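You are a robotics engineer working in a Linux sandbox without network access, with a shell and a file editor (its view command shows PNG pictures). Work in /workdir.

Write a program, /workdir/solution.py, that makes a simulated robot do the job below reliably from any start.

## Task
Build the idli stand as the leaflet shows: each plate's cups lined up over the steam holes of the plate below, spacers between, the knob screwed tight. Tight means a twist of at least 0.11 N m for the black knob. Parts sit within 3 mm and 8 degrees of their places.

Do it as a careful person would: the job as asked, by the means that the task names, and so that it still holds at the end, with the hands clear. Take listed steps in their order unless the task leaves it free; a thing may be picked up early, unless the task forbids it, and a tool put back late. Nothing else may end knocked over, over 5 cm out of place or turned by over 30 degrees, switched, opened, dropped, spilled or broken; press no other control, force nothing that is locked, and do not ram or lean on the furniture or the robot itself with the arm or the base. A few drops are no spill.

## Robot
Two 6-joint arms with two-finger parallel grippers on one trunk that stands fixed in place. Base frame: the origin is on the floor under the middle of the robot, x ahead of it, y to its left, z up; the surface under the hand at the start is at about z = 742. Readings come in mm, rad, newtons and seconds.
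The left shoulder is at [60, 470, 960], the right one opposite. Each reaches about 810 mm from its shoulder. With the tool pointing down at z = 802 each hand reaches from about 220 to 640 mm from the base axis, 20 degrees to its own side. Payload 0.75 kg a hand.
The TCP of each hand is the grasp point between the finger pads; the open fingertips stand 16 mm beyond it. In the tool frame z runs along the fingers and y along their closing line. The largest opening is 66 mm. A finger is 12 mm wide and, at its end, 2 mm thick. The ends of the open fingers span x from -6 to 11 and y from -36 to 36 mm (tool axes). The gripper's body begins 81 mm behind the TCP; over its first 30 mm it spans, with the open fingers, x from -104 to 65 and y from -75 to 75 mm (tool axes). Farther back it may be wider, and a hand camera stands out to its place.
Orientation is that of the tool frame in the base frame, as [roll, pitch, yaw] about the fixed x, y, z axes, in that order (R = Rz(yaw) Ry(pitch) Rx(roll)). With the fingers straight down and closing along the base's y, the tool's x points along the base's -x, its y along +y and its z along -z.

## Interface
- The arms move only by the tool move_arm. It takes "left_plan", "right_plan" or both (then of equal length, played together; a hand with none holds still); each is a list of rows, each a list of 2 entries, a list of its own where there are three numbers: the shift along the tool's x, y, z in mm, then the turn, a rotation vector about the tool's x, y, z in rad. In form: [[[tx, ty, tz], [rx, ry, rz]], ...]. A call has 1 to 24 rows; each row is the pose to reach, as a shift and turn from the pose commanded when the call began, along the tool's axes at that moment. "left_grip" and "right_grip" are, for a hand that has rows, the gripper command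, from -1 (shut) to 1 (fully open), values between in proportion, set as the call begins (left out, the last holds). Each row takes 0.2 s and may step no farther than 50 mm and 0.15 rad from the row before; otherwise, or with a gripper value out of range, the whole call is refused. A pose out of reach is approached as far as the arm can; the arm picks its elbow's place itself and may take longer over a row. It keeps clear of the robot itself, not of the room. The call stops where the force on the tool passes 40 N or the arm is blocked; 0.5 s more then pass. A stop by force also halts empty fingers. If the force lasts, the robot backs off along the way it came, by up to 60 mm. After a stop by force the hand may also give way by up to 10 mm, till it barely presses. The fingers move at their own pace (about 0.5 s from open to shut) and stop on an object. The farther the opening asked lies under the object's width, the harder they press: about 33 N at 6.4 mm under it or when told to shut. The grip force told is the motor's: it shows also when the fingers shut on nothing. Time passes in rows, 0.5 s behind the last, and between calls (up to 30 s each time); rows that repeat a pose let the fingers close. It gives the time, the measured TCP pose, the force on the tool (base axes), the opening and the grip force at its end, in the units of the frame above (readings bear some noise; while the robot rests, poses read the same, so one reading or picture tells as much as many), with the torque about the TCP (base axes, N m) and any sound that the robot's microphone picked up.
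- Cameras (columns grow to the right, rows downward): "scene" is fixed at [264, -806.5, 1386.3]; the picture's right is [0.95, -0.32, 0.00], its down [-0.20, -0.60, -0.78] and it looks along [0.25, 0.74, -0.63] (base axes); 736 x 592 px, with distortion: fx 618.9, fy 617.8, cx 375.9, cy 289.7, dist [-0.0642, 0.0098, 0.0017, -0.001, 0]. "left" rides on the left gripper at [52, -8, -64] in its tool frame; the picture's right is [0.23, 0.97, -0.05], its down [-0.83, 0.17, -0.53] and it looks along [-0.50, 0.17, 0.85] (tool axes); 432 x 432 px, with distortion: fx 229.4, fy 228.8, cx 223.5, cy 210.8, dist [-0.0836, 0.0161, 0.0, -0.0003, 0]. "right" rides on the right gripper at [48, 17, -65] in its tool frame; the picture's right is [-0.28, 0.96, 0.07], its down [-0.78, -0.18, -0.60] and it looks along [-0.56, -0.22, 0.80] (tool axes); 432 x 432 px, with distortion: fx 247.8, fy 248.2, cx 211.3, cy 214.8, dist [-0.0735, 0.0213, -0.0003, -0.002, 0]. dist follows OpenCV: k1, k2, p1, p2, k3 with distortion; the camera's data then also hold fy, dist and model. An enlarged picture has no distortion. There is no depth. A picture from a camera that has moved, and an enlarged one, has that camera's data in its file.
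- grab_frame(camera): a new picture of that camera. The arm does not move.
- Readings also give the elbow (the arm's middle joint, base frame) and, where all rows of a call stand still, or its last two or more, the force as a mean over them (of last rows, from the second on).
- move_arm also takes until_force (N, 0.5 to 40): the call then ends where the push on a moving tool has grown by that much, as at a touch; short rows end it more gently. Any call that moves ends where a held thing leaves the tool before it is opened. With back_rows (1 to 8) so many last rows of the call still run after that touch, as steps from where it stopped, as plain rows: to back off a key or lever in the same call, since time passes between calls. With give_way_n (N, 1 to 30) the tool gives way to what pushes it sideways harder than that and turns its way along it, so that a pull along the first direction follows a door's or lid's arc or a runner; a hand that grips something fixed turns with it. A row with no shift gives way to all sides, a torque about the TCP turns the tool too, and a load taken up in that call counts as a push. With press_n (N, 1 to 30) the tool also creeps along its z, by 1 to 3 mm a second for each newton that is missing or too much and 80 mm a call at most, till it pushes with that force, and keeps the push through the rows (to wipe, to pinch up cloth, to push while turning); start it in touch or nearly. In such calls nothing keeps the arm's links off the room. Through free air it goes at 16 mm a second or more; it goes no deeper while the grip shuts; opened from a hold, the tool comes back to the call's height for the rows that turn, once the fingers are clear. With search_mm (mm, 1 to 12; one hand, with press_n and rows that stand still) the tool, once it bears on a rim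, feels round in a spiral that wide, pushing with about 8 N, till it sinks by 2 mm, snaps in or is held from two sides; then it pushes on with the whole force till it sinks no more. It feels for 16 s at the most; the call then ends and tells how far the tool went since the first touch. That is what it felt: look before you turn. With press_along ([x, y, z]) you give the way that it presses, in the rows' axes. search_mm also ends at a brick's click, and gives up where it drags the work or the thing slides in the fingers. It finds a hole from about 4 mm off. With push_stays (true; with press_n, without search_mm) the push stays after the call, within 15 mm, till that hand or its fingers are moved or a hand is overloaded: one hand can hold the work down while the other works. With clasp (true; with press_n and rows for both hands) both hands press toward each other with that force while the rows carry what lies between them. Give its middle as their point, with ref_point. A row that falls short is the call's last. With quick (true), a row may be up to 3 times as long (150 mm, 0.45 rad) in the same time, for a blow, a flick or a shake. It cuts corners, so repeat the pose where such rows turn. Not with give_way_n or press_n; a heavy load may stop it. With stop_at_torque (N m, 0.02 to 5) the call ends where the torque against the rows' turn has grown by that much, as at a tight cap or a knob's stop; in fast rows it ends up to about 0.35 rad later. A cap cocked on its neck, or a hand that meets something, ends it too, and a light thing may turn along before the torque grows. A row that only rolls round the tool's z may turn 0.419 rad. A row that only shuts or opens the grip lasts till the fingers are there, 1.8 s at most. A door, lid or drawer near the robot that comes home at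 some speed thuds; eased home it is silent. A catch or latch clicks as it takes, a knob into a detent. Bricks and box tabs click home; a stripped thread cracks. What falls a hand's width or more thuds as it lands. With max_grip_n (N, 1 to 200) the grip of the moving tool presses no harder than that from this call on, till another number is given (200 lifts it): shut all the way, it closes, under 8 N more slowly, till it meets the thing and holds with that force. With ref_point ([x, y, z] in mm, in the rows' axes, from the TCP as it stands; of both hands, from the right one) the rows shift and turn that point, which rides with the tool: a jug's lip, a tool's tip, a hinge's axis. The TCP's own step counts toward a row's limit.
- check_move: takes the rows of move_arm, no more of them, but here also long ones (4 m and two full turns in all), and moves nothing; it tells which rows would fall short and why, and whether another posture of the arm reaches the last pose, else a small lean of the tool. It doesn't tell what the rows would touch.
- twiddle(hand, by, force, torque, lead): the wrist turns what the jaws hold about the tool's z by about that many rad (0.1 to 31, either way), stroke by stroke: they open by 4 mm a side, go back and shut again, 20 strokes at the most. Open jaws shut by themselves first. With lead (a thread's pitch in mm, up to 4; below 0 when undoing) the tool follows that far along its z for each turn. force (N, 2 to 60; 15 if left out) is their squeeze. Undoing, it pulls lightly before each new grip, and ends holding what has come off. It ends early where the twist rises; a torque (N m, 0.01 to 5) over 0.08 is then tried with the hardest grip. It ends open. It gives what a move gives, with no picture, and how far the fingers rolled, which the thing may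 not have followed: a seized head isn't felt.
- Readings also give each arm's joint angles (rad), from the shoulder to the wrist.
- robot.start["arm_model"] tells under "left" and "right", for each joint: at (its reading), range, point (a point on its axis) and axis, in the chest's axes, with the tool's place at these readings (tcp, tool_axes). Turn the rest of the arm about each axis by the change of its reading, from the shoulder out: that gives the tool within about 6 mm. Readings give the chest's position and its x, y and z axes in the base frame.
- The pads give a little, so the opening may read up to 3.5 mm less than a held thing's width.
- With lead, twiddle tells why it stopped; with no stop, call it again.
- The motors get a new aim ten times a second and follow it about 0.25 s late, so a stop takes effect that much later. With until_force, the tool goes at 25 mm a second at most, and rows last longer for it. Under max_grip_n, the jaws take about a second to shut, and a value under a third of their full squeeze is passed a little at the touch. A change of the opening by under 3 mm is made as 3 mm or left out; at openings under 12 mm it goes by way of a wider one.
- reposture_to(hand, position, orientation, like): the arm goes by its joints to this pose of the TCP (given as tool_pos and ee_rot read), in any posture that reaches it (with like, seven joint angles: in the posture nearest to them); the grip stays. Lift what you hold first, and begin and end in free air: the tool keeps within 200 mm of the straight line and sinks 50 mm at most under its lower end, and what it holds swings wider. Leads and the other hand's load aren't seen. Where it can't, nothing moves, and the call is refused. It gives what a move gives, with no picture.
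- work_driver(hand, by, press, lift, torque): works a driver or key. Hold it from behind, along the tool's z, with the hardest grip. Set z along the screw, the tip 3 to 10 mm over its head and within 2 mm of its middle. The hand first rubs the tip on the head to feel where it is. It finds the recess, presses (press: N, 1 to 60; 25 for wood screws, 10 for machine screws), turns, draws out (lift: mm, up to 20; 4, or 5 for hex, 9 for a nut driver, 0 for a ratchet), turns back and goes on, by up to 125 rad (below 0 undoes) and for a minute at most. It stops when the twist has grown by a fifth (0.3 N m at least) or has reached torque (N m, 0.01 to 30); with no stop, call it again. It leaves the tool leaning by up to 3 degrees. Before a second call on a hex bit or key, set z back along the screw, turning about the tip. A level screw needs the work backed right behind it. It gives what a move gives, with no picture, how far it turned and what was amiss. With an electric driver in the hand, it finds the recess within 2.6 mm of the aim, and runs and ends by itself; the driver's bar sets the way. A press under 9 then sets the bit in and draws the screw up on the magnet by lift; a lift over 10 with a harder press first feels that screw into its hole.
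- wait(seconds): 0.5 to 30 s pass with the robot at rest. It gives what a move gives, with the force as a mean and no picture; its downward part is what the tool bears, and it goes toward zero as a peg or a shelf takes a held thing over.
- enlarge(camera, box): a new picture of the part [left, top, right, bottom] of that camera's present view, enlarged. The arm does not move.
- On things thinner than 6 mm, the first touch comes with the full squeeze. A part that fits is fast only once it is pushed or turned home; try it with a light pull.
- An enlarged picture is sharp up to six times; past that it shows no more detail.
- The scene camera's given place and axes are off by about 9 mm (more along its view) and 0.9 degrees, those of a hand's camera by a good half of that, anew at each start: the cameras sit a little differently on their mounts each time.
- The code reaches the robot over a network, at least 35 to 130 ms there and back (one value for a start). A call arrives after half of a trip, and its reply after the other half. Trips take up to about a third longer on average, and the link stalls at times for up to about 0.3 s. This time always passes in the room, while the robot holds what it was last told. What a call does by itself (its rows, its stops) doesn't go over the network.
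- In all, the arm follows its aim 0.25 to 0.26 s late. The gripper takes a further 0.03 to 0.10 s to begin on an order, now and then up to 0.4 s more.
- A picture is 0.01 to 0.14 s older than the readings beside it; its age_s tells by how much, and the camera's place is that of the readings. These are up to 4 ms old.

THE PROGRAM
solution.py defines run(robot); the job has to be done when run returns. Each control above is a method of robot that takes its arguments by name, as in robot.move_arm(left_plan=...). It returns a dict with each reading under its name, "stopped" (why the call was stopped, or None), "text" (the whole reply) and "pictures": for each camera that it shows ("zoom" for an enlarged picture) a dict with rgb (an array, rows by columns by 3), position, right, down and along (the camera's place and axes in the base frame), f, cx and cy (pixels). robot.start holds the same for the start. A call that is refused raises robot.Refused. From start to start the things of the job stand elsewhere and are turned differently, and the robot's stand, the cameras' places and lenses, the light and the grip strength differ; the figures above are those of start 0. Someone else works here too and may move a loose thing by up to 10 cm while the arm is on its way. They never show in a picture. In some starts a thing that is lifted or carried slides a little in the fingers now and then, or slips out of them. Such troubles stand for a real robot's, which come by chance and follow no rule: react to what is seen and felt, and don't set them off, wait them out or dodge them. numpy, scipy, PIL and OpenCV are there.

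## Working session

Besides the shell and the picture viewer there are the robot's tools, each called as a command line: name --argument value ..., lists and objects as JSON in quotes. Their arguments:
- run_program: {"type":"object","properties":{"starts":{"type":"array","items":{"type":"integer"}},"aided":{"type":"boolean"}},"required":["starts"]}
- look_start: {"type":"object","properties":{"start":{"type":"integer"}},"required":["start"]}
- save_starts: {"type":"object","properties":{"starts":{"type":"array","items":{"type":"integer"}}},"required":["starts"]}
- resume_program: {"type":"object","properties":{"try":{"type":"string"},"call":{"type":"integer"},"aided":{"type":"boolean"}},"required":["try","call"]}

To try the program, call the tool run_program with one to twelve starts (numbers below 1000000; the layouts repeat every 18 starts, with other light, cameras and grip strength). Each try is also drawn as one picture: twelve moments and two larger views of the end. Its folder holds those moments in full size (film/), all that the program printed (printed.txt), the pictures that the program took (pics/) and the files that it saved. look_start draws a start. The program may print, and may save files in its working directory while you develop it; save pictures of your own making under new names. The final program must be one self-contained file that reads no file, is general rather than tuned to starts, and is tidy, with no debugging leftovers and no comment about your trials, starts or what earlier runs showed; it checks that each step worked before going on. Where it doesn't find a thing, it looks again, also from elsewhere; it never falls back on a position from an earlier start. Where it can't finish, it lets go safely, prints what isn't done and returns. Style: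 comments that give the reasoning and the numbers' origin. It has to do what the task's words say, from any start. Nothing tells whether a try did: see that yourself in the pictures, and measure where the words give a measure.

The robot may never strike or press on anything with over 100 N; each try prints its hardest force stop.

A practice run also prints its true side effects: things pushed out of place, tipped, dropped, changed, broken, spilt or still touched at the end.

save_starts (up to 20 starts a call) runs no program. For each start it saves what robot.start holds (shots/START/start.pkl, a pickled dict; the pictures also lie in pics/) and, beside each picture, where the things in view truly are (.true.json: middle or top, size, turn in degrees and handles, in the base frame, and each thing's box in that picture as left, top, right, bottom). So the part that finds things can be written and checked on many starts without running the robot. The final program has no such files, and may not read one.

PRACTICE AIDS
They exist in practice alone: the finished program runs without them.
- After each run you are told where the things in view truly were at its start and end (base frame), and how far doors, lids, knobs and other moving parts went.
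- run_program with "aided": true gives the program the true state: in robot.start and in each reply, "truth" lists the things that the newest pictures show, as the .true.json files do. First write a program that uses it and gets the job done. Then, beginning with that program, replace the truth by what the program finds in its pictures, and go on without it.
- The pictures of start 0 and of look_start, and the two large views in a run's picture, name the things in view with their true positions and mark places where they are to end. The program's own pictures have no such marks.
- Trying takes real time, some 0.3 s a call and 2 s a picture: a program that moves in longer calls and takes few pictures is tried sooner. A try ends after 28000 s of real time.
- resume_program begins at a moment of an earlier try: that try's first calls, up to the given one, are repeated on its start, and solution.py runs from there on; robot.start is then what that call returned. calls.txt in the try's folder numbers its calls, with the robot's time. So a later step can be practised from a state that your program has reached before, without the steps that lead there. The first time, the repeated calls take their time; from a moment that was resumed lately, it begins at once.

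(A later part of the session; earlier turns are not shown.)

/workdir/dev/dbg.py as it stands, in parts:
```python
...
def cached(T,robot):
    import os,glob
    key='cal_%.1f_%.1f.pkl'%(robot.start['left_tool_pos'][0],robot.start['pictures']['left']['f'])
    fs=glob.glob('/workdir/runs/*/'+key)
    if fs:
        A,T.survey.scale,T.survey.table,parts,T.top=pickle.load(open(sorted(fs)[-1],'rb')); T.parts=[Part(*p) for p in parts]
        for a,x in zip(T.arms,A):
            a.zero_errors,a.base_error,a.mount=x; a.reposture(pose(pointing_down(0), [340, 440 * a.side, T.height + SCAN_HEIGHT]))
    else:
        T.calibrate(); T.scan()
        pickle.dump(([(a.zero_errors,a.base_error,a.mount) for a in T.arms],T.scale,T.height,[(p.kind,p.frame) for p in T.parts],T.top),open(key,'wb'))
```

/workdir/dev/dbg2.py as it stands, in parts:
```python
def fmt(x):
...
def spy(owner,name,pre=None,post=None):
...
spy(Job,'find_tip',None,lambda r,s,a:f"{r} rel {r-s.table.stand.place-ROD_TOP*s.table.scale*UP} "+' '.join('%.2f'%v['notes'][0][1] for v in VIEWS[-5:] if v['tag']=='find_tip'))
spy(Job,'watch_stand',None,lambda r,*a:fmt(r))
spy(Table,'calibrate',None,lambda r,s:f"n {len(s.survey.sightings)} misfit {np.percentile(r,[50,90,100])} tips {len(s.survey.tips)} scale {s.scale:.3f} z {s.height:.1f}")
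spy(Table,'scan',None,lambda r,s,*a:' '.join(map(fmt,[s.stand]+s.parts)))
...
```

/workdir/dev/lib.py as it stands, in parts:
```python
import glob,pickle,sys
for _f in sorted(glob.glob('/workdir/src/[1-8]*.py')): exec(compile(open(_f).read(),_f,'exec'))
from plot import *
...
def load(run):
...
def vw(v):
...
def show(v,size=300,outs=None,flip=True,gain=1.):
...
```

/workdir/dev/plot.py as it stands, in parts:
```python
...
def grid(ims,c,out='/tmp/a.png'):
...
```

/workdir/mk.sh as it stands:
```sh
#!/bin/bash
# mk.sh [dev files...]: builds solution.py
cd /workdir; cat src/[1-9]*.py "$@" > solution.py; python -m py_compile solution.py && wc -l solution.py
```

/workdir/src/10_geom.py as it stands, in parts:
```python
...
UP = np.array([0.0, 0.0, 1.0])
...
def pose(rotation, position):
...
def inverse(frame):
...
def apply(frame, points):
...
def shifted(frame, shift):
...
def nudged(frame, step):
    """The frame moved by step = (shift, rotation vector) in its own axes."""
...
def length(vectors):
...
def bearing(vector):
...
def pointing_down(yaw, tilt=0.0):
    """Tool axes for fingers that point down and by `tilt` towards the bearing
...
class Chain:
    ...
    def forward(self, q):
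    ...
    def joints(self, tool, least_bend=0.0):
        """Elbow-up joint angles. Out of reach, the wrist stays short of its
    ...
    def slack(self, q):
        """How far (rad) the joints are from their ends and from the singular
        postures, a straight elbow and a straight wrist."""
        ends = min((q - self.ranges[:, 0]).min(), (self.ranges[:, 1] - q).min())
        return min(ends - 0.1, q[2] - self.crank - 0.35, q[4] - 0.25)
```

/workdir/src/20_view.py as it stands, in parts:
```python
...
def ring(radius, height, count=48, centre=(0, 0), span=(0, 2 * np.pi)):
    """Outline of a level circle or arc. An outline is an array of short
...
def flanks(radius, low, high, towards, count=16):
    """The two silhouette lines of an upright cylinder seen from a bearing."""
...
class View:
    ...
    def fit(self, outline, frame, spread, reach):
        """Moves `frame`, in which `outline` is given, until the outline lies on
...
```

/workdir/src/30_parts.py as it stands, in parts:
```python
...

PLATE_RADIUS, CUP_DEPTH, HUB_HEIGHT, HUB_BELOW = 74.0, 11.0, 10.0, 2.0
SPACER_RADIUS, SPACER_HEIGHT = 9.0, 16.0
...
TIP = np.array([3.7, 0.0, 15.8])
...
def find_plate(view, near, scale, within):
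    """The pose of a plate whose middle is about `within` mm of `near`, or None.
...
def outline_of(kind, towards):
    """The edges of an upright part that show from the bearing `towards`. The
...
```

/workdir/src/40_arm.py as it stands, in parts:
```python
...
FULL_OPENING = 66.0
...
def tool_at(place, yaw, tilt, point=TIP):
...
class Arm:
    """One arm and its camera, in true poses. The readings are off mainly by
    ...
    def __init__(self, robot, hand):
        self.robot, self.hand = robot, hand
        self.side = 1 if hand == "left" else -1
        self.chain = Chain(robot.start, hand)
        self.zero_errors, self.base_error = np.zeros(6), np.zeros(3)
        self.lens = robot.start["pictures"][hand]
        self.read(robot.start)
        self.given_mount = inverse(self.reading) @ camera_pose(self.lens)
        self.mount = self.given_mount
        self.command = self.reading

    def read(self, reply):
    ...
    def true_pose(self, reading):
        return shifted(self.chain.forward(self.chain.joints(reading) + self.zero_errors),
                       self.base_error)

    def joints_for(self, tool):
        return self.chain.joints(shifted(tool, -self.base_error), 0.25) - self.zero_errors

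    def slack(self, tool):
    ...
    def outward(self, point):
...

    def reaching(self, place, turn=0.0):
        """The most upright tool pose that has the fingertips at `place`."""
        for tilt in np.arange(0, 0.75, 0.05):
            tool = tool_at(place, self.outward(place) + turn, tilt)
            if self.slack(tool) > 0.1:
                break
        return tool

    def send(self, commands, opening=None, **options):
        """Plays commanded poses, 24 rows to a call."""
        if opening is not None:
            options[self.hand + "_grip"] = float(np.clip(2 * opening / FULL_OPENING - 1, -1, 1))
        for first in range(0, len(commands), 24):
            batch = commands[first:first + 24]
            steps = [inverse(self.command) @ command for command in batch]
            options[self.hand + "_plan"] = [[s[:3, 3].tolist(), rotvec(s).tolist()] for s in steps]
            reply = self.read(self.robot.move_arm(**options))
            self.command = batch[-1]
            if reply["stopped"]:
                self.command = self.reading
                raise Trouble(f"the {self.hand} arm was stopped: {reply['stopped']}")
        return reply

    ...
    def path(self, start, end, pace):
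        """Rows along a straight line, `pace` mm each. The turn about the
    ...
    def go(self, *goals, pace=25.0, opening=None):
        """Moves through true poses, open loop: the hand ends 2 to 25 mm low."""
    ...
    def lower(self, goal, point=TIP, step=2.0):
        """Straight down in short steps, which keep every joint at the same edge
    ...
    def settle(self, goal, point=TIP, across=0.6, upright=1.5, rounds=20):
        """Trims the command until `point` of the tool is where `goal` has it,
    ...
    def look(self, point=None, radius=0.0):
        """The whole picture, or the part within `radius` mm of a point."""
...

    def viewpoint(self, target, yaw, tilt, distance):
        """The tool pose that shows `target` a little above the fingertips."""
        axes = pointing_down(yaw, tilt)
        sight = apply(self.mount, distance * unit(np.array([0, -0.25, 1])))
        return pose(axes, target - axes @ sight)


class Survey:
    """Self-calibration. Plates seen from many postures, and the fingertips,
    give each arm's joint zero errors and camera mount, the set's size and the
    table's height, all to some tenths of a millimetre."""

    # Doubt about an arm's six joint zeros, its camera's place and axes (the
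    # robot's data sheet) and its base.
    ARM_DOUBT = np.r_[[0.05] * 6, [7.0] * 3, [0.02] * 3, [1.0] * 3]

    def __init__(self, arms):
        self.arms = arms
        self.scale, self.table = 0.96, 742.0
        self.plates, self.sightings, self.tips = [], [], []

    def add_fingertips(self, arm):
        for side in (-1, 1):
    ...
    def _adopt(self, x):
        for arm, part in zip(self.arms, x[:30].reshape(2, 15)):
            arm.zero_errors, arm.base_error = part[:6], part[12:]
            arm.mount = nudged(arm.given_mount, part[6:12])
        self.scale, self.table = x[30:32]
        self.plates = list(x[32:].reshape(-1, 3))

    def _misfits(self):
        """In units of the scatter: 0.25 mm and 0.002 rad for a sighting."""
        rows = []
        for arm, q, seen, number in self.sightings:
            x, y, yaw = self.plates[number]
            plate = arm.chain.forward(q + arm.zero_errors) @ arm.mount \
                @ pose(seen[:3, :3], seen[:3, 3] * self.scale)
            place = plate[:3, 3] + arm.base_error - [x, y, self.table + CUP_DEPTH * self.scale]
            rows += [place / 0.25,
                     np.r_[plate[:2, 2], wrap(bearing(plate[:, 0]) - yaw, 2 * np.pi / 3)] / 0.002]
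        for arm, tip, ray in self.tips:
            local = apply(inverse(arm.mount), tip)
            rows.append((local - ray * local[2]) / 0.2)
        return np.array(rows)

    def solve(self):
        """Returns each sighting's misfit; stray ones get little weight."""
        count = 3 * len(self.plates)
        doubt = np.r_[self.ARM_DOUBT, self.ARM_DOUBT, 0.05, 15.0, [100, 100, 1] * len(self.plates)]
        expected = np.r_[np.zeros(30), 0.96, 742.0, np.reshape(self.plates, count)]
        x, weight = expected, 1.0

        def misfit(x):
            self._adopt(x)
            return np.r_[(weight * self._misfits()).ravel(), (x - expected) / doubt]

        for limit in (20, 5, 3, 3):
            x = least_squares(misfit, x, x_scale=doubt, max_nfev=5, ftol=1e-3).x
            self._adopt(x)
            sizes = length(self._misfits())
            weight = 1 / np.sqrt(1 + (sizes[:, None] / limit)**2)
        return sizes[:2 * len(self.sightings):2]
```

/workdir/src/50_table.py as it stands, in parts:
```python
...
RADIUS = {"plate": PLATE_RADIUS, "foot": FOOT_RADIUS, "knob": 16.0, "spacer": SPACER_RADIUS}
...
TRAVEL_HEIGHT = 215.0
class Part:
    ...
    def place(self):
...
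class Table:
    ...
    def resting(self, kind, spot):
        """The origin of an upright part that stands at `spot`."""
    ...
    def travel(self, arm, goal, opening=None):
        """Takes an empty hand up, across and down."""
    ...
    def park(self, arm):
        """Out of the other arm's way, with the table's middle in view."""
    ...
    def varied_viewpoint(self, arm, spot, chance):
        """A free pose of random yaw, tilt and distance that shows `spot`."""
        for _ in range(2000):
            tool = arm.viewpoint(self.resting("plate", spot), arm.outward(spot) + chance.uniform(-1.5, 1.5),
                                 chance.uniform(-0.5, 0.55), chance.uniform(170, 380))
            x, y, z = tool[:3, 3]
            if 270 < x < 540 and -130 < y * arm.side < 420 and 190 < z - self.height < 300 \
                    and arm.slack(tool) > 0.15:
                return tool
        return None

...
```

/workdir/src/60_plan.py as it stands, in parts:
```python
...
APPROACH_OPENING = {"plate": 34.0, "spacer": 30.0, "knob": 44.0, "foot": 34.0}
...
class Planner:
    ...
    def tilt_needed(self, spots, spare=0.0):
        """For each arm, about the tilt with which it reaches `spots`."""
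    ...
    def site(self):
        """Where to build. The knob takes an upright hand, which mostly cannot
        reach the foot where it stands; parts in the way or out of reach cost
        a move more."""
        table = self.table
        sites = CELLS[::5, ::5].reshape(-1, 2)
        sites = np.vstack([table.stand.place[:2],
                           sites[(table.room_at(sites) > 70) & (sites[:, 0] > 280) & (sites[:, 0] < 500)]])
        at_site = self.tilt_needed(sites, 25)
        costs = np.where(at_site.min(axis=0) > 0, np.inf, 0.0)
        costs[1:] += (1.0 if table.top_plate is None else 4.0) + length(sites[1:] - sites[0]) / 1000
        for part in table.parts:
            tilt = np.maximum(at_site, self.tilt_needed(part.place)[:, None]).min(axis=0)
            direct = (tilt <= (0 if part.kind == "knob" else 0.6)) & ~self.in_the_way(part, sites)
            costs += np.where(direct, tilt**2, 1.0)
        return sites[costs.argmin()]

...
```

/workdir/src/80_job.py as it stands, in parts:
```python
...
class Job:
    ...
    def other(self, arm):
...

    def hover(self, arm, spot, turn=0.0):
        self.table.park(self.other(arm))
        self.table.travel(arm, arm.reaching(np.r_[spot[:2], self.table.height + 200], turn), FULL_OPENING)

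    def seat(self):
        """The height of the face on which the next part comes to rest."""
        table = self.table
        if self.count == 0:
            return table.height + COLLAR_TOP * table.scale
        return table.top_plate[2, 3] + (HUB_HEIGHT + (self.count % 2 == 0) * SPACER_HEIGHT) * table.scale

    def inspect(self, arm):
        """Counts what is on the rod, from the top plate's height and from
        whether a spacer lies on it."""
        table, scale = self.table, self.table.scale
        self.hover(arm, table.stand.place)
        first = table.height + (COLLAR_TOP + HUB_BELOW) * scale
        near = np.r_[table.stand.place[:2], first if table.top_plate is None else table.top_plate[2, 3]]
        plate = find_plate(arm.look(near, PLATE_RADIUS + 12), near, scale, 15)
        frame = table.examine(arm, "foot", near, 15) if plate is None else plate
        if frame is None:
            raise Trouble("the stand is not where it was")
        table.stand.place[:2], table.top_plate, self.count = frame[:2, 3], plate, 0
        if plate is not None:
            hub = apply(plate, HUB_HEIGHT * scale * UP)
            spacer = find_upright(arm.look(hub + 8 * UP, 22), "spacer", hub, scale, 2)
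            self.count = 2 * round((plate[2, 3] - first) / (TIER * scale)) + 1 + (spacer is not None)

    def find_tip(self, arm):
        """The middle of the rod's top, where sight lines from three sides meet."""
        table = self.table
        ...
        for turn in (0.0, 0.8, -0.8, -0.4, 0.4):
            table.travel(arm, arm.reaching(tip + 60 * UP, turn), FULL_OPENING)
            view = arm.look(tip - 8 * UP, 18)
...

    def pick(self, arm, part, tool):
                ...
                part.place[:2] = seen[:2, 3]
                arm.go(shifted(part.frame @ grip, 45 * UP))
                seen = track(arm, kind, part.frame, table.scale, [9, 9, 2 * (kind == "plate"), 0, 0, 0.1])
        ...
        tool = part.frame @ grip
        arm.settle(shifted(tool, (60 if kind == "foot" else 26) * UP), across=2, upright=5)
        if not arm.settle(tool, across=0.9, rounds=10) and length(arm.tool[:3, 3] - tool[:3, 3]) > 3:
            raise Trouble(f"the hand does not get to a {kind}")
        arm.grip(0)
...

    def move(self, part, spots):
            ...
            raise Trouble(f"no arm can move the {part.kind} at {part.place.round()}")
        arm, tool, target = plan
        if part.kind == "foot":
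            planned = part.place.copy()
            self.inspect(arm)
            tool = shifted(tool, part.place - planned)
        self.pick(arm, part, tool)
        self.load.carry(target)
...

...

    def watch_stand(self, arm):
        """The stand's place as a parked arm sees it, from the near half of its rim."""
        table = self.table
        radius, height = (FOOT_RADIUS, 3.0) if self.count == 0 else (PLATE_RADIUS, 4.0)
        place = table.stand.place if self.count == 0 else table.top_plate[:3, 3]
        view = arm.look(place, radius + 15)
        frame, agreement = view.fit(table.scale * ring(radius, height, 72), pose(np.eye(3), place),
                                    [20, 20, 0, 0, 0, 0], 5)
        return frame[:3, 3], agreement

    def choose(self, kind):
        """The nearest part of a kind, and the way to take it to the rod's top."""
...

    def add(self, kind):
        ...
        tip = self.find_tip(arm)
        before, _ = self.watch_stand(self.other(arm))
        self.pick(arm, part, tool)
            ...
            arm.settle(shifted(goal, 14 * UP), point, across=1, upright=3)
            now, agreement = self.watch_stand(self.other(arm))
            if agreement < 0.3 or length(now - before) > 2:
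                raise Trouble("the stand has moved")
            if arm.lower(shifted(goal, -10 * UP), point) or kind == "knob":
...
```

```bash
cd /workdir && python - <<'E'
import re
def sub(f,*pairs):
    s=open('/workdir/src/'+f).read()
    for a,b in zip(pairs[::2],pairs[1::2]):
        assert a in s,(f,a); s=s.replace(a,b)
    open('/workdir/src/'+f,'w').write(s)
def cut(f,a,b,new):
    s=open('/workdir/src/'+f).read(); i=s.index(a); j=s.index(b,i) if b else len(s); open('/workdir/src/'+f,'w').write(s[:i]+new+s[j:])
import inspect
open('/workdir/dev/ed.py','w').write('''def sub(f,*pairs):
    s=open('/workdir/src/'+f).read()
    for a,b in zip(pairs[::2],pairs[1::2]):
        assert a in s,(f,a); s=s.replace(a,b)
    open('/workdir/src/'+f,'w').write(s)
def cut(f,a,b,new):
    s=open('/workdir/src/'+f).read(); i=s.index(a); j=s.index(b,i) if b else len(s); open('/workdir/src/'+f,'w').write(s[:i]+new+s[j:])
''')
sub('40_arm.py',"self.zero_errors, self.base_error = np.zeros(6), np.zeros(3)","self.zero_errors, self.base = np.zeros(6), np.eye(4)",
"""shifted(self.chain.forward(self.chain.joints(reading) + self.zero_errors),
                       self.base_error)""","self.base @ self.chain.forward(self.chain.joints(reading) + self.zero_errors)",
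"shifted(tool, -self.base_error)","inverse(self.base) @ tool",
"[0.02] * 3, [1.0] * 3]","[0.02] * 3, [2.0] * 3, [0.01] * 2]",
"""x[:30].reshape(2, 15)):
            arm.zero_errors, arm.base_error = part[:6], part[12:]
""","""x[:34].reshape(2, 17)):
            shoulder = pose(np.eye(3), arm.chain.shoulder)
            arm.zero_errors = part[:6]
            arm.base = nudged(shoulder, np.r_[part[12:], 0]) @ inverse(shoulder)
""","x[30:32]","x[34:36]","x[32:]","x[36:]",
"plate = arm.chain.forward(q","plate = arm.base @ arm.chain.forward(q","plate[:3, 3] + arm.base_error - [x","plate[:3, 3] - [x")
cut('40_arm.py',"    def reaching(","    def send(","")
cut('40_arm.py',"    def viewpoint(","\n\nclass Survey",'''    def viewpoint(self, target, height, yaw, tilts=np.arange(0, 0.75, 0.05)):
        """A tool pose at `height` that shows `target` clear of the fingers,
        with the first of `tilts` that the arm reaches."""
        for tilt in tilts:
            camera = pose(pointing_down(yaw, tilt), height * UP) @ self.mount
            sight = camera[:3, :3] @ [0, -0.25, 1]
            seen = camera[:3, 3] + sight * (target[2] - camera[2, 3]) / sight[2]
            tool = pose(pointing_down(yaw, tilt), height * UP + target - seen)
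            if self.slack(tool) > 0.1:
                break
        return tool
''')
sub('50_table.py','''            tool = arm.viewpoint(self.resting("plate", spot), arm.outward(spot) + chance.uniform(-1.5, 1.5),
                                 chance.uniform(-0.5, 0.55), chance.uniform(170, 380))
            x, y, z = tool[:3, 3]
            if 270 < x < 540 and -130 < y * arm.side < 420 and 190 < z - self.height < 300 \\
                    and arm.slack(tool) > 0.15:
''','''            height, turn, tilt = chance.uniform([200, -1.5, -0.5], [300, 1.5, 0.55])
            tool = arm.viewpoint(self.resting("plate", spot), self.height + height,
                                 arm.outward(spot) + turn, [tilt])
            if 270 < tool[0, 3] < 540 and -130 < tool[1, 3] * arm.side < 420 and arm.slack(tool) > 0.15:
''')
sub('30_parts.py',"74.0, 11.0, 10.0, 2.0","74.0, 11.0, 10.0, 3.0")
cut('80_job.py',"    def hover(","    def seat(",'''    def hover(self, arm, target, turn=0.0):
        self.table.park(self.other(arm))
        tool = arm.viewpoint(target, self.table.height + TRAVEL_HEIGHT, arm.outward(target) + turn)
        self.table.travel(arm, tool, FULL_OPENING)

''')
cut('80_job.py',"    def watch_stand(","    def choose(",'''    def watch_stand(self, arm):
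        """Returns a test of whether the stand's edges still lie where they now
        do in the picture of a parked arm."""
        table = self.table
        kind, frame = ("plate", table.top_plate) if self.count else ("foot", table.stand.frame)
        outline = table.scale * outline_of(kind, bearing(apply(inverse(frame), arm.camera[:3, 3])))
        aim = frame[:3, 3].copy(), RADIUS[kind] + 15
        frame, agreement = arm.look(*aim).fit(outline, frame, [9, 9, 2, 0.01, 0.01, 0.01], 4)
        return lambda: arm.look(*aim).agreement(apply(frame, outline))[0] > 0.5 * agreement - 0.05

''')
sub('80_job.py',"        self.hover(arm, table.stand.place)\n","",
"        plate = find_plate(arm.look(near, PLATE_RADIUS + 12), near, scale, 15)","        self.hover(arm, near)\n        plate = find_plate(arm.look(near, PLATE_RADIUS + 12), near, scale, 15)",
"table.travel(arm, arm.reaching(tip + 60 * UP, turn), FULL_OPENING)","self.hover(arm, tip, turn)",
'''        table.park(self.other(arm))
        table.travel(arm, shifted(tool, (table.height + TRAVEL_HEIGHT - tool[2, 3]) * UP),
                     APPROACH_OPENING[kind])
        if kind != "foot":
''','''        if kind == "foot":
            self.inspect(arm)
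            table.travel(arm, shifted(part.frame @ grip, 80 * UP), APPROACH_OPENING[kind])
        else:
            self.hover(arm, part.place)
''',"arm.go(shifted(part.frame @ grip, 45 * UP))","table.travel(arm, shifted(part.frame @ grip, 45 * UP), APPROACH_OPENING[kind])",
'''(60 if kind == "foot" else 26) * UP), across=2, upright=5)
        if not arm.settle(tool, across=0.9, rounds=10) and length(arm.tool[:3, 3] - tool[:3, 3]) > 3:
''','''(55 if kind == "foot" else 20) * UP), across=2, upright=5)
        arm.lower(tool, step=3.5)
        if length(apply(arm.tool, TIP) - apply(tool, TIP)) > 4:
''','''        arm, tool, target = plan
        if part.kind == "foot":
            planned = part.place.copy()
            self.inspect(arm)
            tool = shifted(tool, part.place - planned)
''','''        arm, tool, target = plan
''',"before, _ = self.watch_stand(self.other(arm))","unmoved = self.watch_stand(self.other(arm))",
'''            now, agreement = self.watch_stand(self.other(arm))
            if agreement < 0.3 or length(now - before) > 2:
''','''            if not unmoved():
''')
sub('60_plan.py',"        at_site = self.tilt_needed(sites, 25)\n","        at_site = self.tilt_needed(sites, np.r_[10, np.full(len(sites) - 1, 25)])\n")
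s=open('/workdir/dev/dbg2.py').read()
s=s.replace("base_error","base").replace("cal2_","cal3_").replace("spy(Job,'watch_stand',None,lambda r,*a:fmt(r))\n","")
open('/workdir/dev/dbg2.py','w').write(s)
E
cd dev; cat > /tmp/t.py <<'E'
import sys; sys.path.insert(0,'/workdir/dev')
from lib import *
class F: start=load('012_start0')['start']
a=Arm(F,'left'); print(a.chain.ranges,a.chain.upper,a.chain.fore,a.chain.hand)
for z in (10,100,146,185,200):
    print(z,[(t,max([d for d in range(300,800,2) if a.slack(tool_at(np.array([60+d,470,742+z]),0,t))>0.05],default=0),min([d for d in range(100,800,2) if a.slack(tool_at(np.array([60+d,470,742+z]),0,t))>0.05],default=0)) for t in (-.7,-.5,-.3,0,.1,.2,.3,.4,.5,.6,.7)])
E
python /tmp/t.py; cd ..; ./mk.sh dev/dbg.py dev/dbg2.py
```

```text
[[-3.05  3.05]
 [-1.82  1.22]
 [ 0.03  3.11]
 [-3.05  3.05]
 [-1.83  2.2 ]
 [-3.05  3.05]] 305.8458598706218 300.02201585883654 199.72826540076898
10 [(-0.7, 416, 100), (-0.5, 462, 100), (-0.3, 508, 100), (0, 576, 170), (0.1, 596, 250), (0.2, 618, 332), (0.3, 636, 412), (0.4, 654, 486), (0.5, 670, 554), (0.6, 684, 616), (0.7, 696, 670)]
100 [(-0.7, 436, 100), (-0.5, 482, 100), (-0.3, 520, 100), (0, 580, 100), (0.1, 602, 100), (0.2, 624, 106), (0.3, 646, 134), (0.4, 668, 162), (0.5, 688, 190), (0.6, 708, 532), (0.7, 724, 610)]
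146 [(-0.7, 412, 100), (-0.5, 472, 100), (-0.3, 510, 100), (0, 572, 100), (0.1, 594, 100), (0.2, 616, 100), (0.3, 638, 100), (0.4, 660, 100), (0.5, 680, 100), (0.6, 702, 158), (0.7, 722, 200)]
185 [(-0.7, 386, 100), (-0.5, 452, 100), (-0.3, 500, 100), (0, 560, 100), (0.1, 582, 100), (0.2, 604, 100), (0.3, 626, 100), (0.4, 650, 100), (0.5, 672, 102), (0.6, 692, 120), (0.7, 714, 136)]
200 [(-0.7, 372, 100), (-0.5, 442, 100), (-0.3, 496, 100), (0, 556, 100), (0.1, 576, 100), (0.2, 600, 100), (0.3, 622, 100), (0.4, 644, 100), (0.5, 668, 102), (0.6, 688, 120), (0.7, 710, 136)]
1389 solution.py
```

run_program --starts '[0,1,2,3]' --aided true

```text
start 0: the program ran to its end; ended at 44 s after 47 calls; force stops 0; side effects: none; picture: runs/013_start0/film.png
truly, at the start (base frame, mm): idli stand foot middle [493.0, -49.0, 808.0], turned -9.0 degrees; idli plate middle [507.0, 101.0, 752.0], turned -77.0 degrees; steel spacer middle [344.0, 114.0, 750.0], turned 44.0 degrees; idli plate middle [509.0, -240.0, 752.0], turned -27.0 degrees; steel spacer middle [372.0, 131.0, 750.0], turned 6.0 degrees; idli plate middle [439.0, 274.0, 752.0], turned -4.0 degrees; steel spacer middle [266.0, -149.0, 750.0], turned -101.0 degrees; idli plate middle [328.0, -366.0, 752.0], turned -75.0 degrees; black knob middle [295.0, -5.0, 755.0], turned -92.0 degrees; leaflet middle [761.0, -154.0, 876.0], turned -82.0 degrees
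truly, at the end (base frame, mm): idli stand foot middle [493.0, -49.0, 808.0], turned -9.0 degrees; idli plate middle [507.0, 101.0, 752.0], turned -77.0 degrees; steel spacer middle [344.0, 114.0, 750.0], turned 44.0 degrees; idli plate middle [509.0, -240.0, 752.0], turned -27.0 degrees; steel spacer middle [372.0, 131.0, 750.0], turned 6.0 degrees; idli plate middle [439.0, 274.0, 752.0], turned -4.0 degrees; steel spacer middle [266.0, -149.0, 750.0], turned -101.0 degrees; idli plate middle [328.0, -366.0, 752.0], turned -75.0 degrees; black knob middle [295.0, -5.0, 755.0], turned -92.0 degrees

start 1: the program ran to its end; ended at 43 s after 49 calls; force stops 0; side effects: none; picture: runs/013_start1/film.png
truly, at the start (base frame, mm): idli stand foot middle [556.0, -162.0, 817.0], turned -109.0 degrees; idli plate middle [554.0, 50.0, 759.0], turned -79.0 degrees; steel spacer middle [335.0, 21.0, 756.0], turned -54.0 degrees; idli plate middle [504.0, -367.0, 759.0], turned -19.0 degrees; steel spacer middle [285.0, -114.0, 756.0], turned -52.0 degrees; idli plate middle [415.0, 170.0, 759.0], turned 7.0 degrees; steel spacer middle [372.0, -341.0, 756.0], turned -81.0 degrees; idli plate middle [307.0, -450.0, 759.0], turned -76.0 degrees; black knob middle [319.0, -288.0, 762.0], turned 18.0 degrees; leaflet middle [743.0, -171.0, 874.0], turned -99.0 degrees
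truly, at the end (base frame, mm): idli stand foot middle [556.0, -162.0, 817.0], turned -109.0 degrees; idli plate middle [554.0, 50.0, 759.0], turned -79.0 degrees; steel spacer middle [335.0, 21.0, 756.0], turned -54.0 degrees; idli plate middle [504.0, -367.0, 759.0], turned -19.0 degrees; steel spacer middle [285.0, -114.0, 756.0], turned -52.0 degrees; idli plate middle [415.0, 170.0, 759.0], turned 7.0 degrees; steel spacer middle [372.0, -341.0, 756.0], turned -81.0 degrees; idli plate middle [307.0, -450.0, 759.0], turned -76.0 degrees; black knob middle [319.0, -288.0, 762.0], turned 18.0 degrees

start 2: the program ran to its end; ended at 43 s after 43 calls; force stops 0; side effects: none; picture: runs/013_start2/film.png
truly, at the start (base frame, mm): idli stand foot middle [434.0, 27.0, 805.0], turned -97.0 degrees; idli plate middle [502.0, 210.0, 748.0], turned -94.0 degrees; steel spacer middle [346.0, 157.0, 746.0], turned 97.0 degrees; idli plate middle [465.0, -170.0, 748.0], turned -27.0 degrees; steel spacer middle [278.0, 67.0, 746.0], turned -84.0 degrees; idli plate middle [363.0, 339.0, 748.0], turned -14.0 degrees; steel spacer middle [332.0, -162.0, 746.0], turned -104.0 degrees; idli plate middle [366.0, -333.0, 748.0], turned -74.0 degrees; black knob middle [320.0, -83.0, 751.0], turned 75.0 degrees
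truly, at the end (base frame, mm): idli stand foot middle [434.0, 27.0, 805.0], turned -97.0 degrees; idli plate middle [502.0, 210.0, 748.0], turned -94.0 degrees; steel spacer middle [346.0, 157.0, 746.0], turned 97.0 degrees; idli plate middle [465.0, -170.0, 748.0], turned -27.0 degrees; steel spacer middle [278.0, 67.0, 746.0], turned -84.0 degrees; idli plate middle [363.0, 339.0, 748.0], turned -14.0 degrees; steel spacer middle [332.0, -162.0, 746.0], turned -104.0 degrees; idli plate middle [366.0, -333.0, 748.0], turned -74.0 degrees; black knob middle [320.0, -83.0, 751.0], turned 75.0 degrees

start 3: the program ran to its end; ended at 46 s after 43 calls; force stops 0; side effects: none; picture: runs/013_start3/film.png
truly, at the start (base frame, mm): idli stand foot middle [453.0, -14.0, 812.0], turned -97.0 degrees; idli plate middle [537.0, 146.0, 755.0], turned -86.0 degrees; steel spacer middle [311.0, -22.0, 753.0], turned -125.0 degrees; idli plate middle [545.0, -231.0, 755.0], turned -62.0 degrees; steel spacer middle [408.0, 62.0, 753.0], turned -108.0 degrees; idli plate middle [384.0, 205.0, 755.0], turned 17.0 degrees; steel spacer middle [305.0, -125.0, 753.0], turned -77.0 degrees; idli plate middle [349.0, -376.0, 755.0], turned -82.0 degrees; black knob middle [387.0, -173.0, 758.0], turned -56.0 degrees
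truly, at the end (base frame, mm): idli stand foot middle [453.0, -14.0, 812.0], turned -97.0 degrees; idli plate middle [537.0, 146.0, 755.0], turned -86.0 degrees; steel spacer middle [311.0, -22.0, 753.0], turned -125.0 degrees; idli plate middle [545.0, -231.0, 755.0], turned -62.0 degrees; steel spacer middle [408.0, 62.0, 753.0], turned -108.0 degrees; idli plate middle [384.0, 205.0, 755.0], turned 17.0 degrees; steel spacer middle [305.0, -125.0, 753.0], turned -77.0 degrees; idli plate middle [349.0, -376.0, 755.0], turned -82.0 degrees; black knob middle [387.0, -173.0, 758.0], turned -56.0 degrees
```

```bash
cd /workdir; for s in 0 1 2 3; do echo "-- $s"; grep -E -B1 'Looking|Error|False' runs/013_start$s/printed.txt | cut -c1-170 ; done
```

```text
-- 0
    raise ValueError("Inconsistent shapes between `x_scale` and `x0`.")
ValueError: Inconsistent shapes between `x_scale` and `x0`.
-- 1
    raise ValueError("Inconsistent shapes between `x_scale` and `x0`.")
ValueError: Inconsistent shapes between `x_scale` and `x0`.
-- 2
    raise ValueError("Inconsistent shapes between `x_scale` and `x0`.")
ValueError: Inconsistent shapes between `x_scale` and `x0`.
-- 3
    raise ValueError("Inconsistent shapes between `x_scale` and `x0`.")
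ValueError: Inconsistent shapes between `x_scale` and `x0`.
```

```bash
cd /workdir/dev && python - <<'E'
from ed import *
sub('40_arm.py',"np.zeros(30)","np.zeros(34)")
sub('10_geom.py',"q[4] - 0.25)","q[4] * np.cos(q[3]) - 0.15)")
E
cd ..; ./mk.sh dev/dbg.py dev/dbg2.py
```

```text
1389 solution.py
```

run_program --starts '[1,2]' --aided true

```text
start 1: the program ran to its end; ended at 731 s after 746 calls; force stops 0; side effects: none; picture: runs/014_start1/film.png
truly, at the start (base frame, mm): idli stand foot middle [556.0, -162.0, 817.0], turned -109.0 degrees; idli plate middle [554.0, 50.0, 759.0], turned -79.0 degrees; steel spacer middle [335.0, 21.0, 756.0], turned -54.0 degrees; idli plate middle [504.0, -367.0, 759.0], turned -19.0 degrees; steel spacer middle [285.0, -114.0, 756.0], turned -52.0 degrees; idli plate middle [415.0, 170.0, 759.0], turned 7.0 degrees; steel spacer middle [372.0, -341.0, 756.0], turned -81.0 degrees; idli plate middle [307.0, -450.0, 759.0], turned -76.0 degrees; black knob middle [319.0, -288.0, 762.0], turned 18.0 degrees; leaflet middle [743.0, -171.0, 874.0], turned -99.0 degrees
truly, at the end (base frame, mm): idli stand foot middle [405.0, -67.0, 817.0], turned -91.0 degrees; idli plate middle [405.0, -66.0, 773.0], turned -91.0 degrees; steel spacer middle [405.0, -66.0, 791.0], turned -67.0 degrees; idli plate middle [504.0, -367.0, 759.0], turned -19.0 degrees; steel spacer middle [406.0, -66.0, 807.0], turned -67.0 degrees; idli plate middle [415.0, 170.0, 759.0], turned 7.0 degrees; steel spacer middle [406.0, -66.0, 823.0], turned -60.0 degrees; idli plate middle [307.0, -450.0, 759.0], turned -76.0 degrees; black knob middle [319.0, -288.0, 762.0], turned 18.0 degrees

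start 2: the program ran to its end; ended at 676 s after 649 calls; force stops 0; side effects: none; picture: runs/014_start2/film.png
truly, at the start (base frame, mm): idli stand foot middle [434.0, 27.0, 805.0], turned -97.0 degrees; idli plate middle [502.0, 210.0, 748.0], turned -94.0 degrees; steel spacer middle [346.0, 157.0, 746.0], turned 97.0 degrees; idli plate middle [465.0, -170.0, 748.0], turned -27.0 degrees; steel spacer middle [278.0, 67.0, 746.0], turned -84.0 degrees; idli plate middle [363.0, 339.0, 748.0], turned -14.0 degrees; steel spacer middle [332.0, -162.0, 746.0], turned -104.0 degrees; idli plate middle [366.0, -333.0, 748.0], turned -74.0 degrees; black knob middle [320.0, -83.0, 751.0], turned 75.0 degrees
truly, at the end (base frame, mm): idli stand foot middle [337.0, -33.0, 805.0], turned -112.0 degrees; idli plate middle [337.0, -32.0, 790.0], turned 146.0 degrees; steel spacer middle [346.0, 157.0, 746.0], turned 97.0 degrees; idli plate middle [336.0, -33.0, 762.0], turned -2.0 degrees; steel spacer middle [337.0, -33.0, 780.0], turned -53.0 degrees; idli plate middle [363.0, 339.0, 748.0], turned -14.0 degrees; steel spacer middle [332.0, -162.0, 746.0], turned -104.0 degrees; idli plate middle [366.0, -333.0, 748.0], turned -74.0 degrees; black knob middle [253.0, -192.0, 751.0], turned 82.0 degrees
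```

```bash
cd /workdir; for s in 1 2; do echo "-- $s"; grep -E -B1 'Looking|Error|False' runs/014_start$s/printed.txt | cut -c1-170 ; done
```

```text
-- 1
216s v107 add =========== plate
Looking the table over again: the stand is not where it was.
--
476s v188   inspect -> right count 1 [407.97 -67.7  772.54] lean [ 0.05 -0.09] yaw 179.1 z/s 25.3 [0.49]
Looking the table over again: the spacer is not seen on the rod.
--
580s v247   lower -> True gap [-0.   -0.15  0.34] lag -5.1 tilt 0.02 turn -0.11 slack 0.41 w 16.0
594s v247   lower -> False gap [1.85 2.19 4.93] lag 8.4 tilt 0.02 turn -0.11 slack 0.31 w 16.1
600s v249   inspect -> right count 1 [408.99 -66.89 772.17] lean [-0.1   0.06] yaw 178.8 z/s 24.9 [0.24]
Looking the table over again: the spacer is not seen on the rod.
--
707s v306   lower -> True gap [-0.85 -0.41 -1.18] lag -5.0 tilt 0.01 turn 0.06 slack 0.41 w 16.0
718s v306   lower -> False gap [ 1.1   0.57 22.07] lag 7.2 tilt 0.01 turn 0.06 slack 0.31 w 16.0
724s v308   inspect -> right count 1 [409.15 -66.31 772.46] lean [ 0.08 -0.06] yaw 178.9 z/s 25.2 [0.19]
Looking the table over again: the spacer is not seen on the rod.
-- 2
412s v129   inspect -> left count 1 [340.43 -30.38 762.78] lean [-0.39  0.02] yaw 150.0 z/s 24.7 [0.45]
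Looking the table over again: the spacer is not seen on the rod.
--
536s v190   lower -> True gap [ 0.21  0.23 -1.24] lag -19.2 tilt 0.08 turn -0.41 slack 0.28 w 14.8
552s v190   lower -> False gap [ 1.57 -3.32  5.1 ] lag 6.0 tilt 0.08 turn -0.41 slack 0.19 w 15.2
559s v192   inspect -> left count 3 [339.41 -30.49 791.34] lean [ 0.02 -1.01] yaw 56.7 z/s 53.9 [0.07]
Looking the table over again: the plate is not seen on the rod.
Looking the table over again: the stand is not to be seen.
Looking the table over again: the stand is not to be seen.
```

```bash
cd /workdir && sed -n '/^4[6-9].s/,$p' runs/014_start2/printed.txt | grep -v '^ *$'| cut -c1-170 ; cd dev; cat > /tmp/t.py <<'E'
import sys; sys.path.insert(0,'/workdir/dev')
from lib import *
A=load('014_start1')['views'];B=load('014_start2')['views']
grid([show(v,300) for v in [A[108],A[109],A[188],B[129],B[188],B[189]]+[v for v in B[193:235] if v['tag']=='blobs'][:12]],6)
E
rm /tmp/a.png; python /tmp/t.py
```

```text
470s v177   scan -> foot[340. -30. 739.] plate[501. 214. 749.] spacer[ 336. -161.  739.] spacer[347. 158. 739.] plate[360. 341. 750.] knob[ 258. -191.  739.] plate[ 373. 
473s v179   inspect -> right count 2 [340.3  -30.45 763.48] lean [0.05 0.04] yaw -90.1 z/s 25.4 [0.55]
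473s v179 add =========== plate
480s v181   inspect -> left count 1 [340.41 -30.15 762.98] lean [-0.32 -0.02] yaw 150.0 z/s 24.9 [0.42]
489s v184   find_tip -> [341.08 -30.25 872.05] rel [ 0.67 -0.1  -0.35] 0.60 0.62 0.80
489s v185 pick left plate[501. 214. 749.] tilt 0.10 turn 0.52 slack 0.36
496s v187   track -> plate w 33.9 [0.83] [-0.22 -0.15  0.56] [-0.   -0.    0.04]
503s v187   lower -> True gap [-1.26  0.19  0.47] lag -6.3 tilt 0.10 turn 0.52 slack 0.36 w 33.9
506s v188   track -> plate w 14.8 [0.84] [-0.18  0.55  0.11] [-0.05  0.25  0.07]
515s v189   track -> plate w 14.8 [0.75] [ 0.    0.23 -0.56] [-0.15 -0.26 -2.42]
536s v190   lower -> True gap [ 0.21  0.23 -1.24] lag -19.2 tilt 0.08 turn -0.41 slack 0.28 w 14.8
552s v190   lower -> False gap [ 1.57 -3.32  5.1 ] lag 6.0 tilt 0.08 turn -0.41 slack 0.19 w 15.2
559s v192   inspect -> left count 3 [339.41 -30.49 791.34] lean [ 0.02 -1.01] yaw 56.7 z/s 53.9 [0.07]
Looking the table over again: the plate is not seen on the rod.
Looking the table over again: the stand is not to be seen.
Looking the table over again: the stand is not to be seen.
```

View /tmp/a.png

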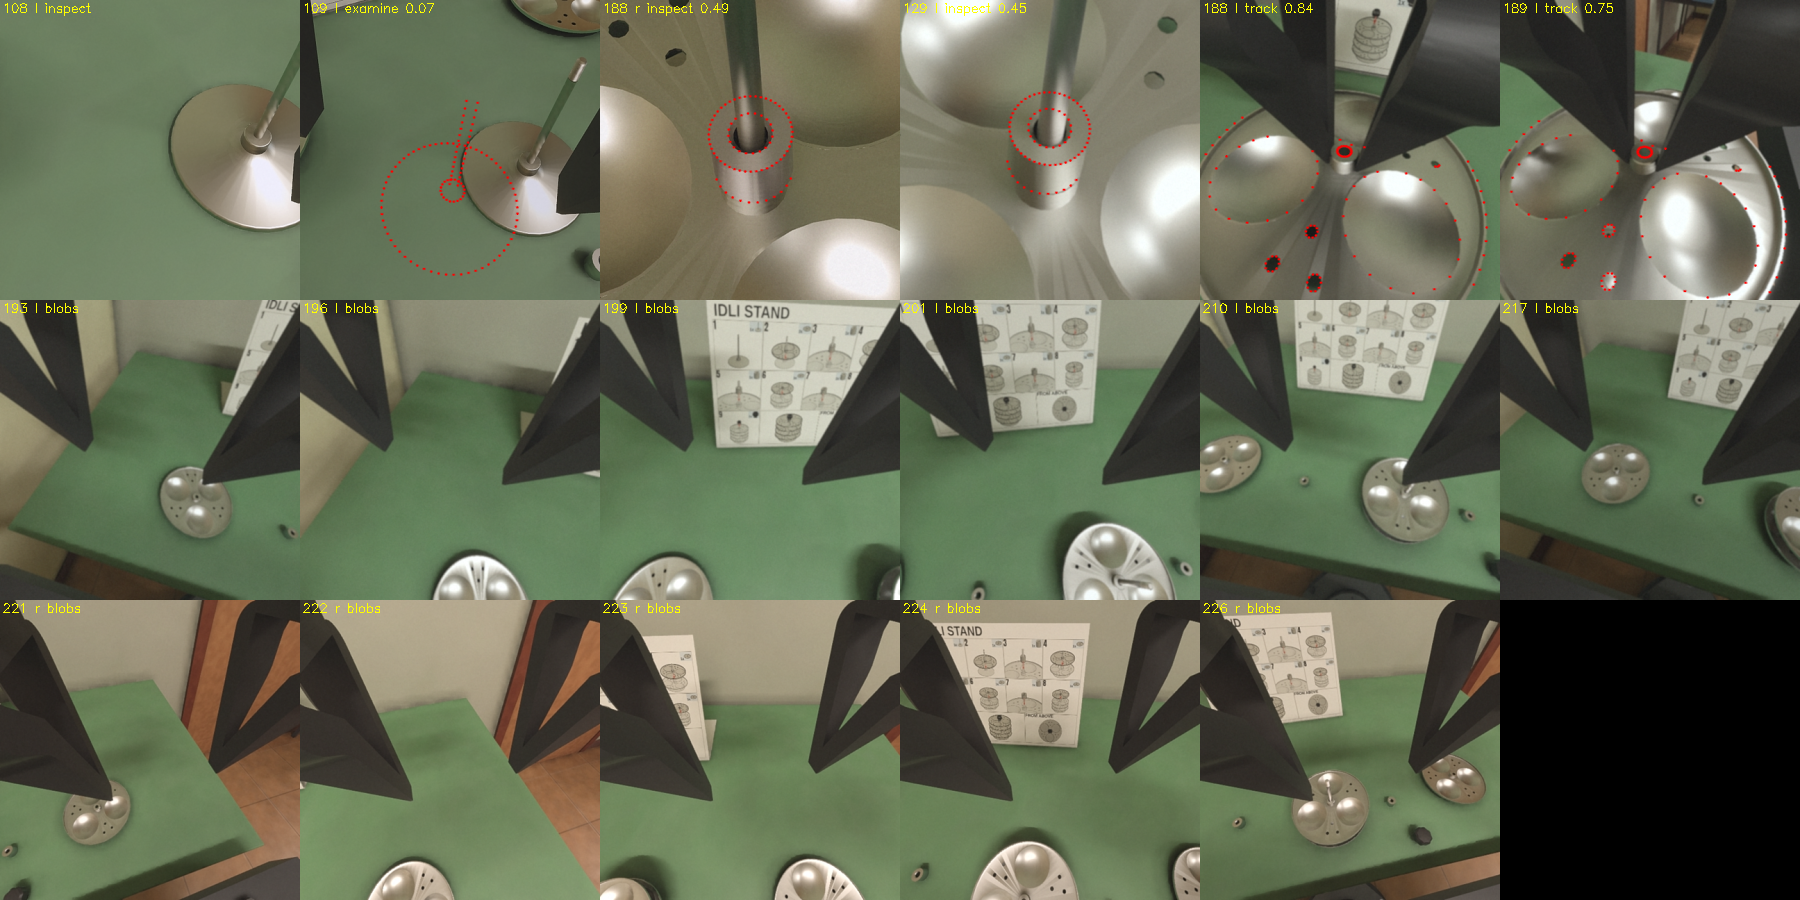

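```bash
cd /workdir/dev && cat > g7.py <<'E'
from lib import *
for run in ('011_start0','014_start1','014_start2'):
    D=load(run); s=D['scale']; o=[]
    for v in D['views']:
        if v['tag']=='inspect' and v['radius']<30:
            view=vw(v); hub=v['notes'][0][3]; to=bearing(view.camera[:3,3]-hub[:3,3]); fr=(to-1.3,to+1.3); open_=(to-2.6,to+2.6)
            a=view.fit(s*np.vstack([ring(9,16,40,span=open_),ring(3.8,15,12,span=fr),flanks(9,0,16,to,10)]),hub,[2,2,0,0,0,0],1.5)[1]
            b=view.fit(s*np.vstack([ring(7,0,24,span=open_),ring(3.8,0,24,span=(to-2,to+2))]),hub,[2,2,0,0,0,0],.5)[1]
            o.append(f"{v['i']}:{v['notes'][0][1]:.2f}/{a:.2f}/{b:.2f}")
    print(' '.join(o))
E
python g7.py; sed -n '/5[0-5][0-9]\.[0-9] s/p' ../runs/014_start2/calls.txt | awk '{printf "%s:%s%s ",$1,$2,substr($4,1,1)}'; grep lower ../runs/014_start2/printed.txt | cut -c1-120
```

```text
219:0.21/0.27/0.44 221:0.19/0.28/0.44 232:0.65/0.86/-0.08 234:0.65/0.86/-0.06 245:0.14/0.15/0.43 247:0.15/0.21/0.45 258:0.65/0.73/0.11 260:0.63/0.73/0.12 306:0.65/0.72/0.16 308:0.67/0.72/0.13 310:0.62/0.77/0.16 312:0.64/0.76/0.11
175:-0.03/0.08/0.56 177:-0.03/0.01/0.52 188:0.49/0.61/-0.07 236:0.49/0.62/-0.03 238:0.47/0.61/-0.04 249:0.24/0.37/0.02 295:0.20/0.33/-0.04 297:0.20/0.35/-0.00 308:0.19/0.37/-0.06
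116:-0.04/0.03/0.54 118:-0.02/0.04/0.53 129:0.45/0.52/-0.00 179:0.55/0.69/0.10 181:0.42/0.44/-0.03 192:0.07/0.09/0.53
455:500.6m 456:501.4m 457:502.2m 458:502.9m 459:504.5m 460:506.3m 461:506.4e 462:511.8m 463:514.6m 464:514.7e 465:516.5m 466:517.5m 467:518.3m 468:519.5m 469:520.5m 470:521.3m 471:522.1m 472:522.9m 473:522.9e 474:523.7m 475:524.5m 476:525.3m 477:526.1m 478:526.9m 479:527.7m 480:528.5m 481:529.2m 482:530.0m 483:530.8m 484:531.6m 485:532.4m 486:533.2m 487:534.0m 488:534.7m 489:535.5m 490:536.3m 491:537.1m 492:537.9m 493:538.6m 494:539.5m 495:540.2m 496:541.0m 497:541.9m 498:542.7m 499:543.6m 500:544.6m 501:545.4m 502:546.2m 503:546.9m 504:547.7m 505:548.5m 506:549.3m 507:550.1m 508:550.9m 509:551.7m 510:552.5m 511:554.3m 512:556.9m 513:559.0m 514:559.1e 515:559.2e 199s v97   lower -> True gap [-0.37 -0.62 -0.65] lag -6.3 tilt 0.00 turn -0.05 slack 0.43 w 44.1
214s v99   lower -> True gap [-1.71 -1.01  0.75] lag 0.3 tilt 0.01 turn 0.10 slack 0.51 w 26.5
243s v101   lower -> True gap [-0.3   0.19  0.27] lag -6.4 tilt 0.20 turn 0.00 slack 0.33 w 33.9
262s v101   lower -> True gap [ 1.69 -0.89  0.79] lag -9.2 tilt 0.20 turn -0.05 slack 0.35 w 5.5
296s v111   lower -> True gap [-0.45 -1.07 -0.04] lag -7.7 tilt 0.00 turn -0.00 slack 0.32 w 33.9
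320s v114   lower -> True gap [-0.37  0.24 -0.78] lag -5.6 tilt 0.01 turn 0.16 slack 0.44 w 14.0
332s v114   lower -> True gap [-0.7  -0.78  0.61] lag -5.1 tilt 0.01 turn 0.16 slack 0.34 w 14.0
370s v124   lower -> True gap [-0.05 -0.55  0.31] lag -2.1 tilt 0.10 turn -0.52 slack 0.48 w 30.4
393s v127   lower -> True gap [-0.46 -0.01 -0.5 ] lag -8.2 tilt 0.10 turn -0.01 slack 0.30 w 16.4
406s v127   lower -> True gap [ 0.4  -0.43 -0.19] lag -4.4 tilt 0.10 turn -0.01 slack 0.21 w 16.4
503s v187   lower -> True gap [-1.26  0.19  0.47] lag -6.3 tilt 0.10 turn 0.52 slack 0.36 w 33.9
536s v190   lower -> True gap [ 0.21  0.23 -1.24] lag -19.2 tilt 0.08 turn -0.41 slack 0.28 w 14.8
552s v190   lower -> False gap [ 1.57 -3.32  5.1 ] lag 6.0 tilt 0.08 turn -0.41 slack 0.19 w 15.2
```

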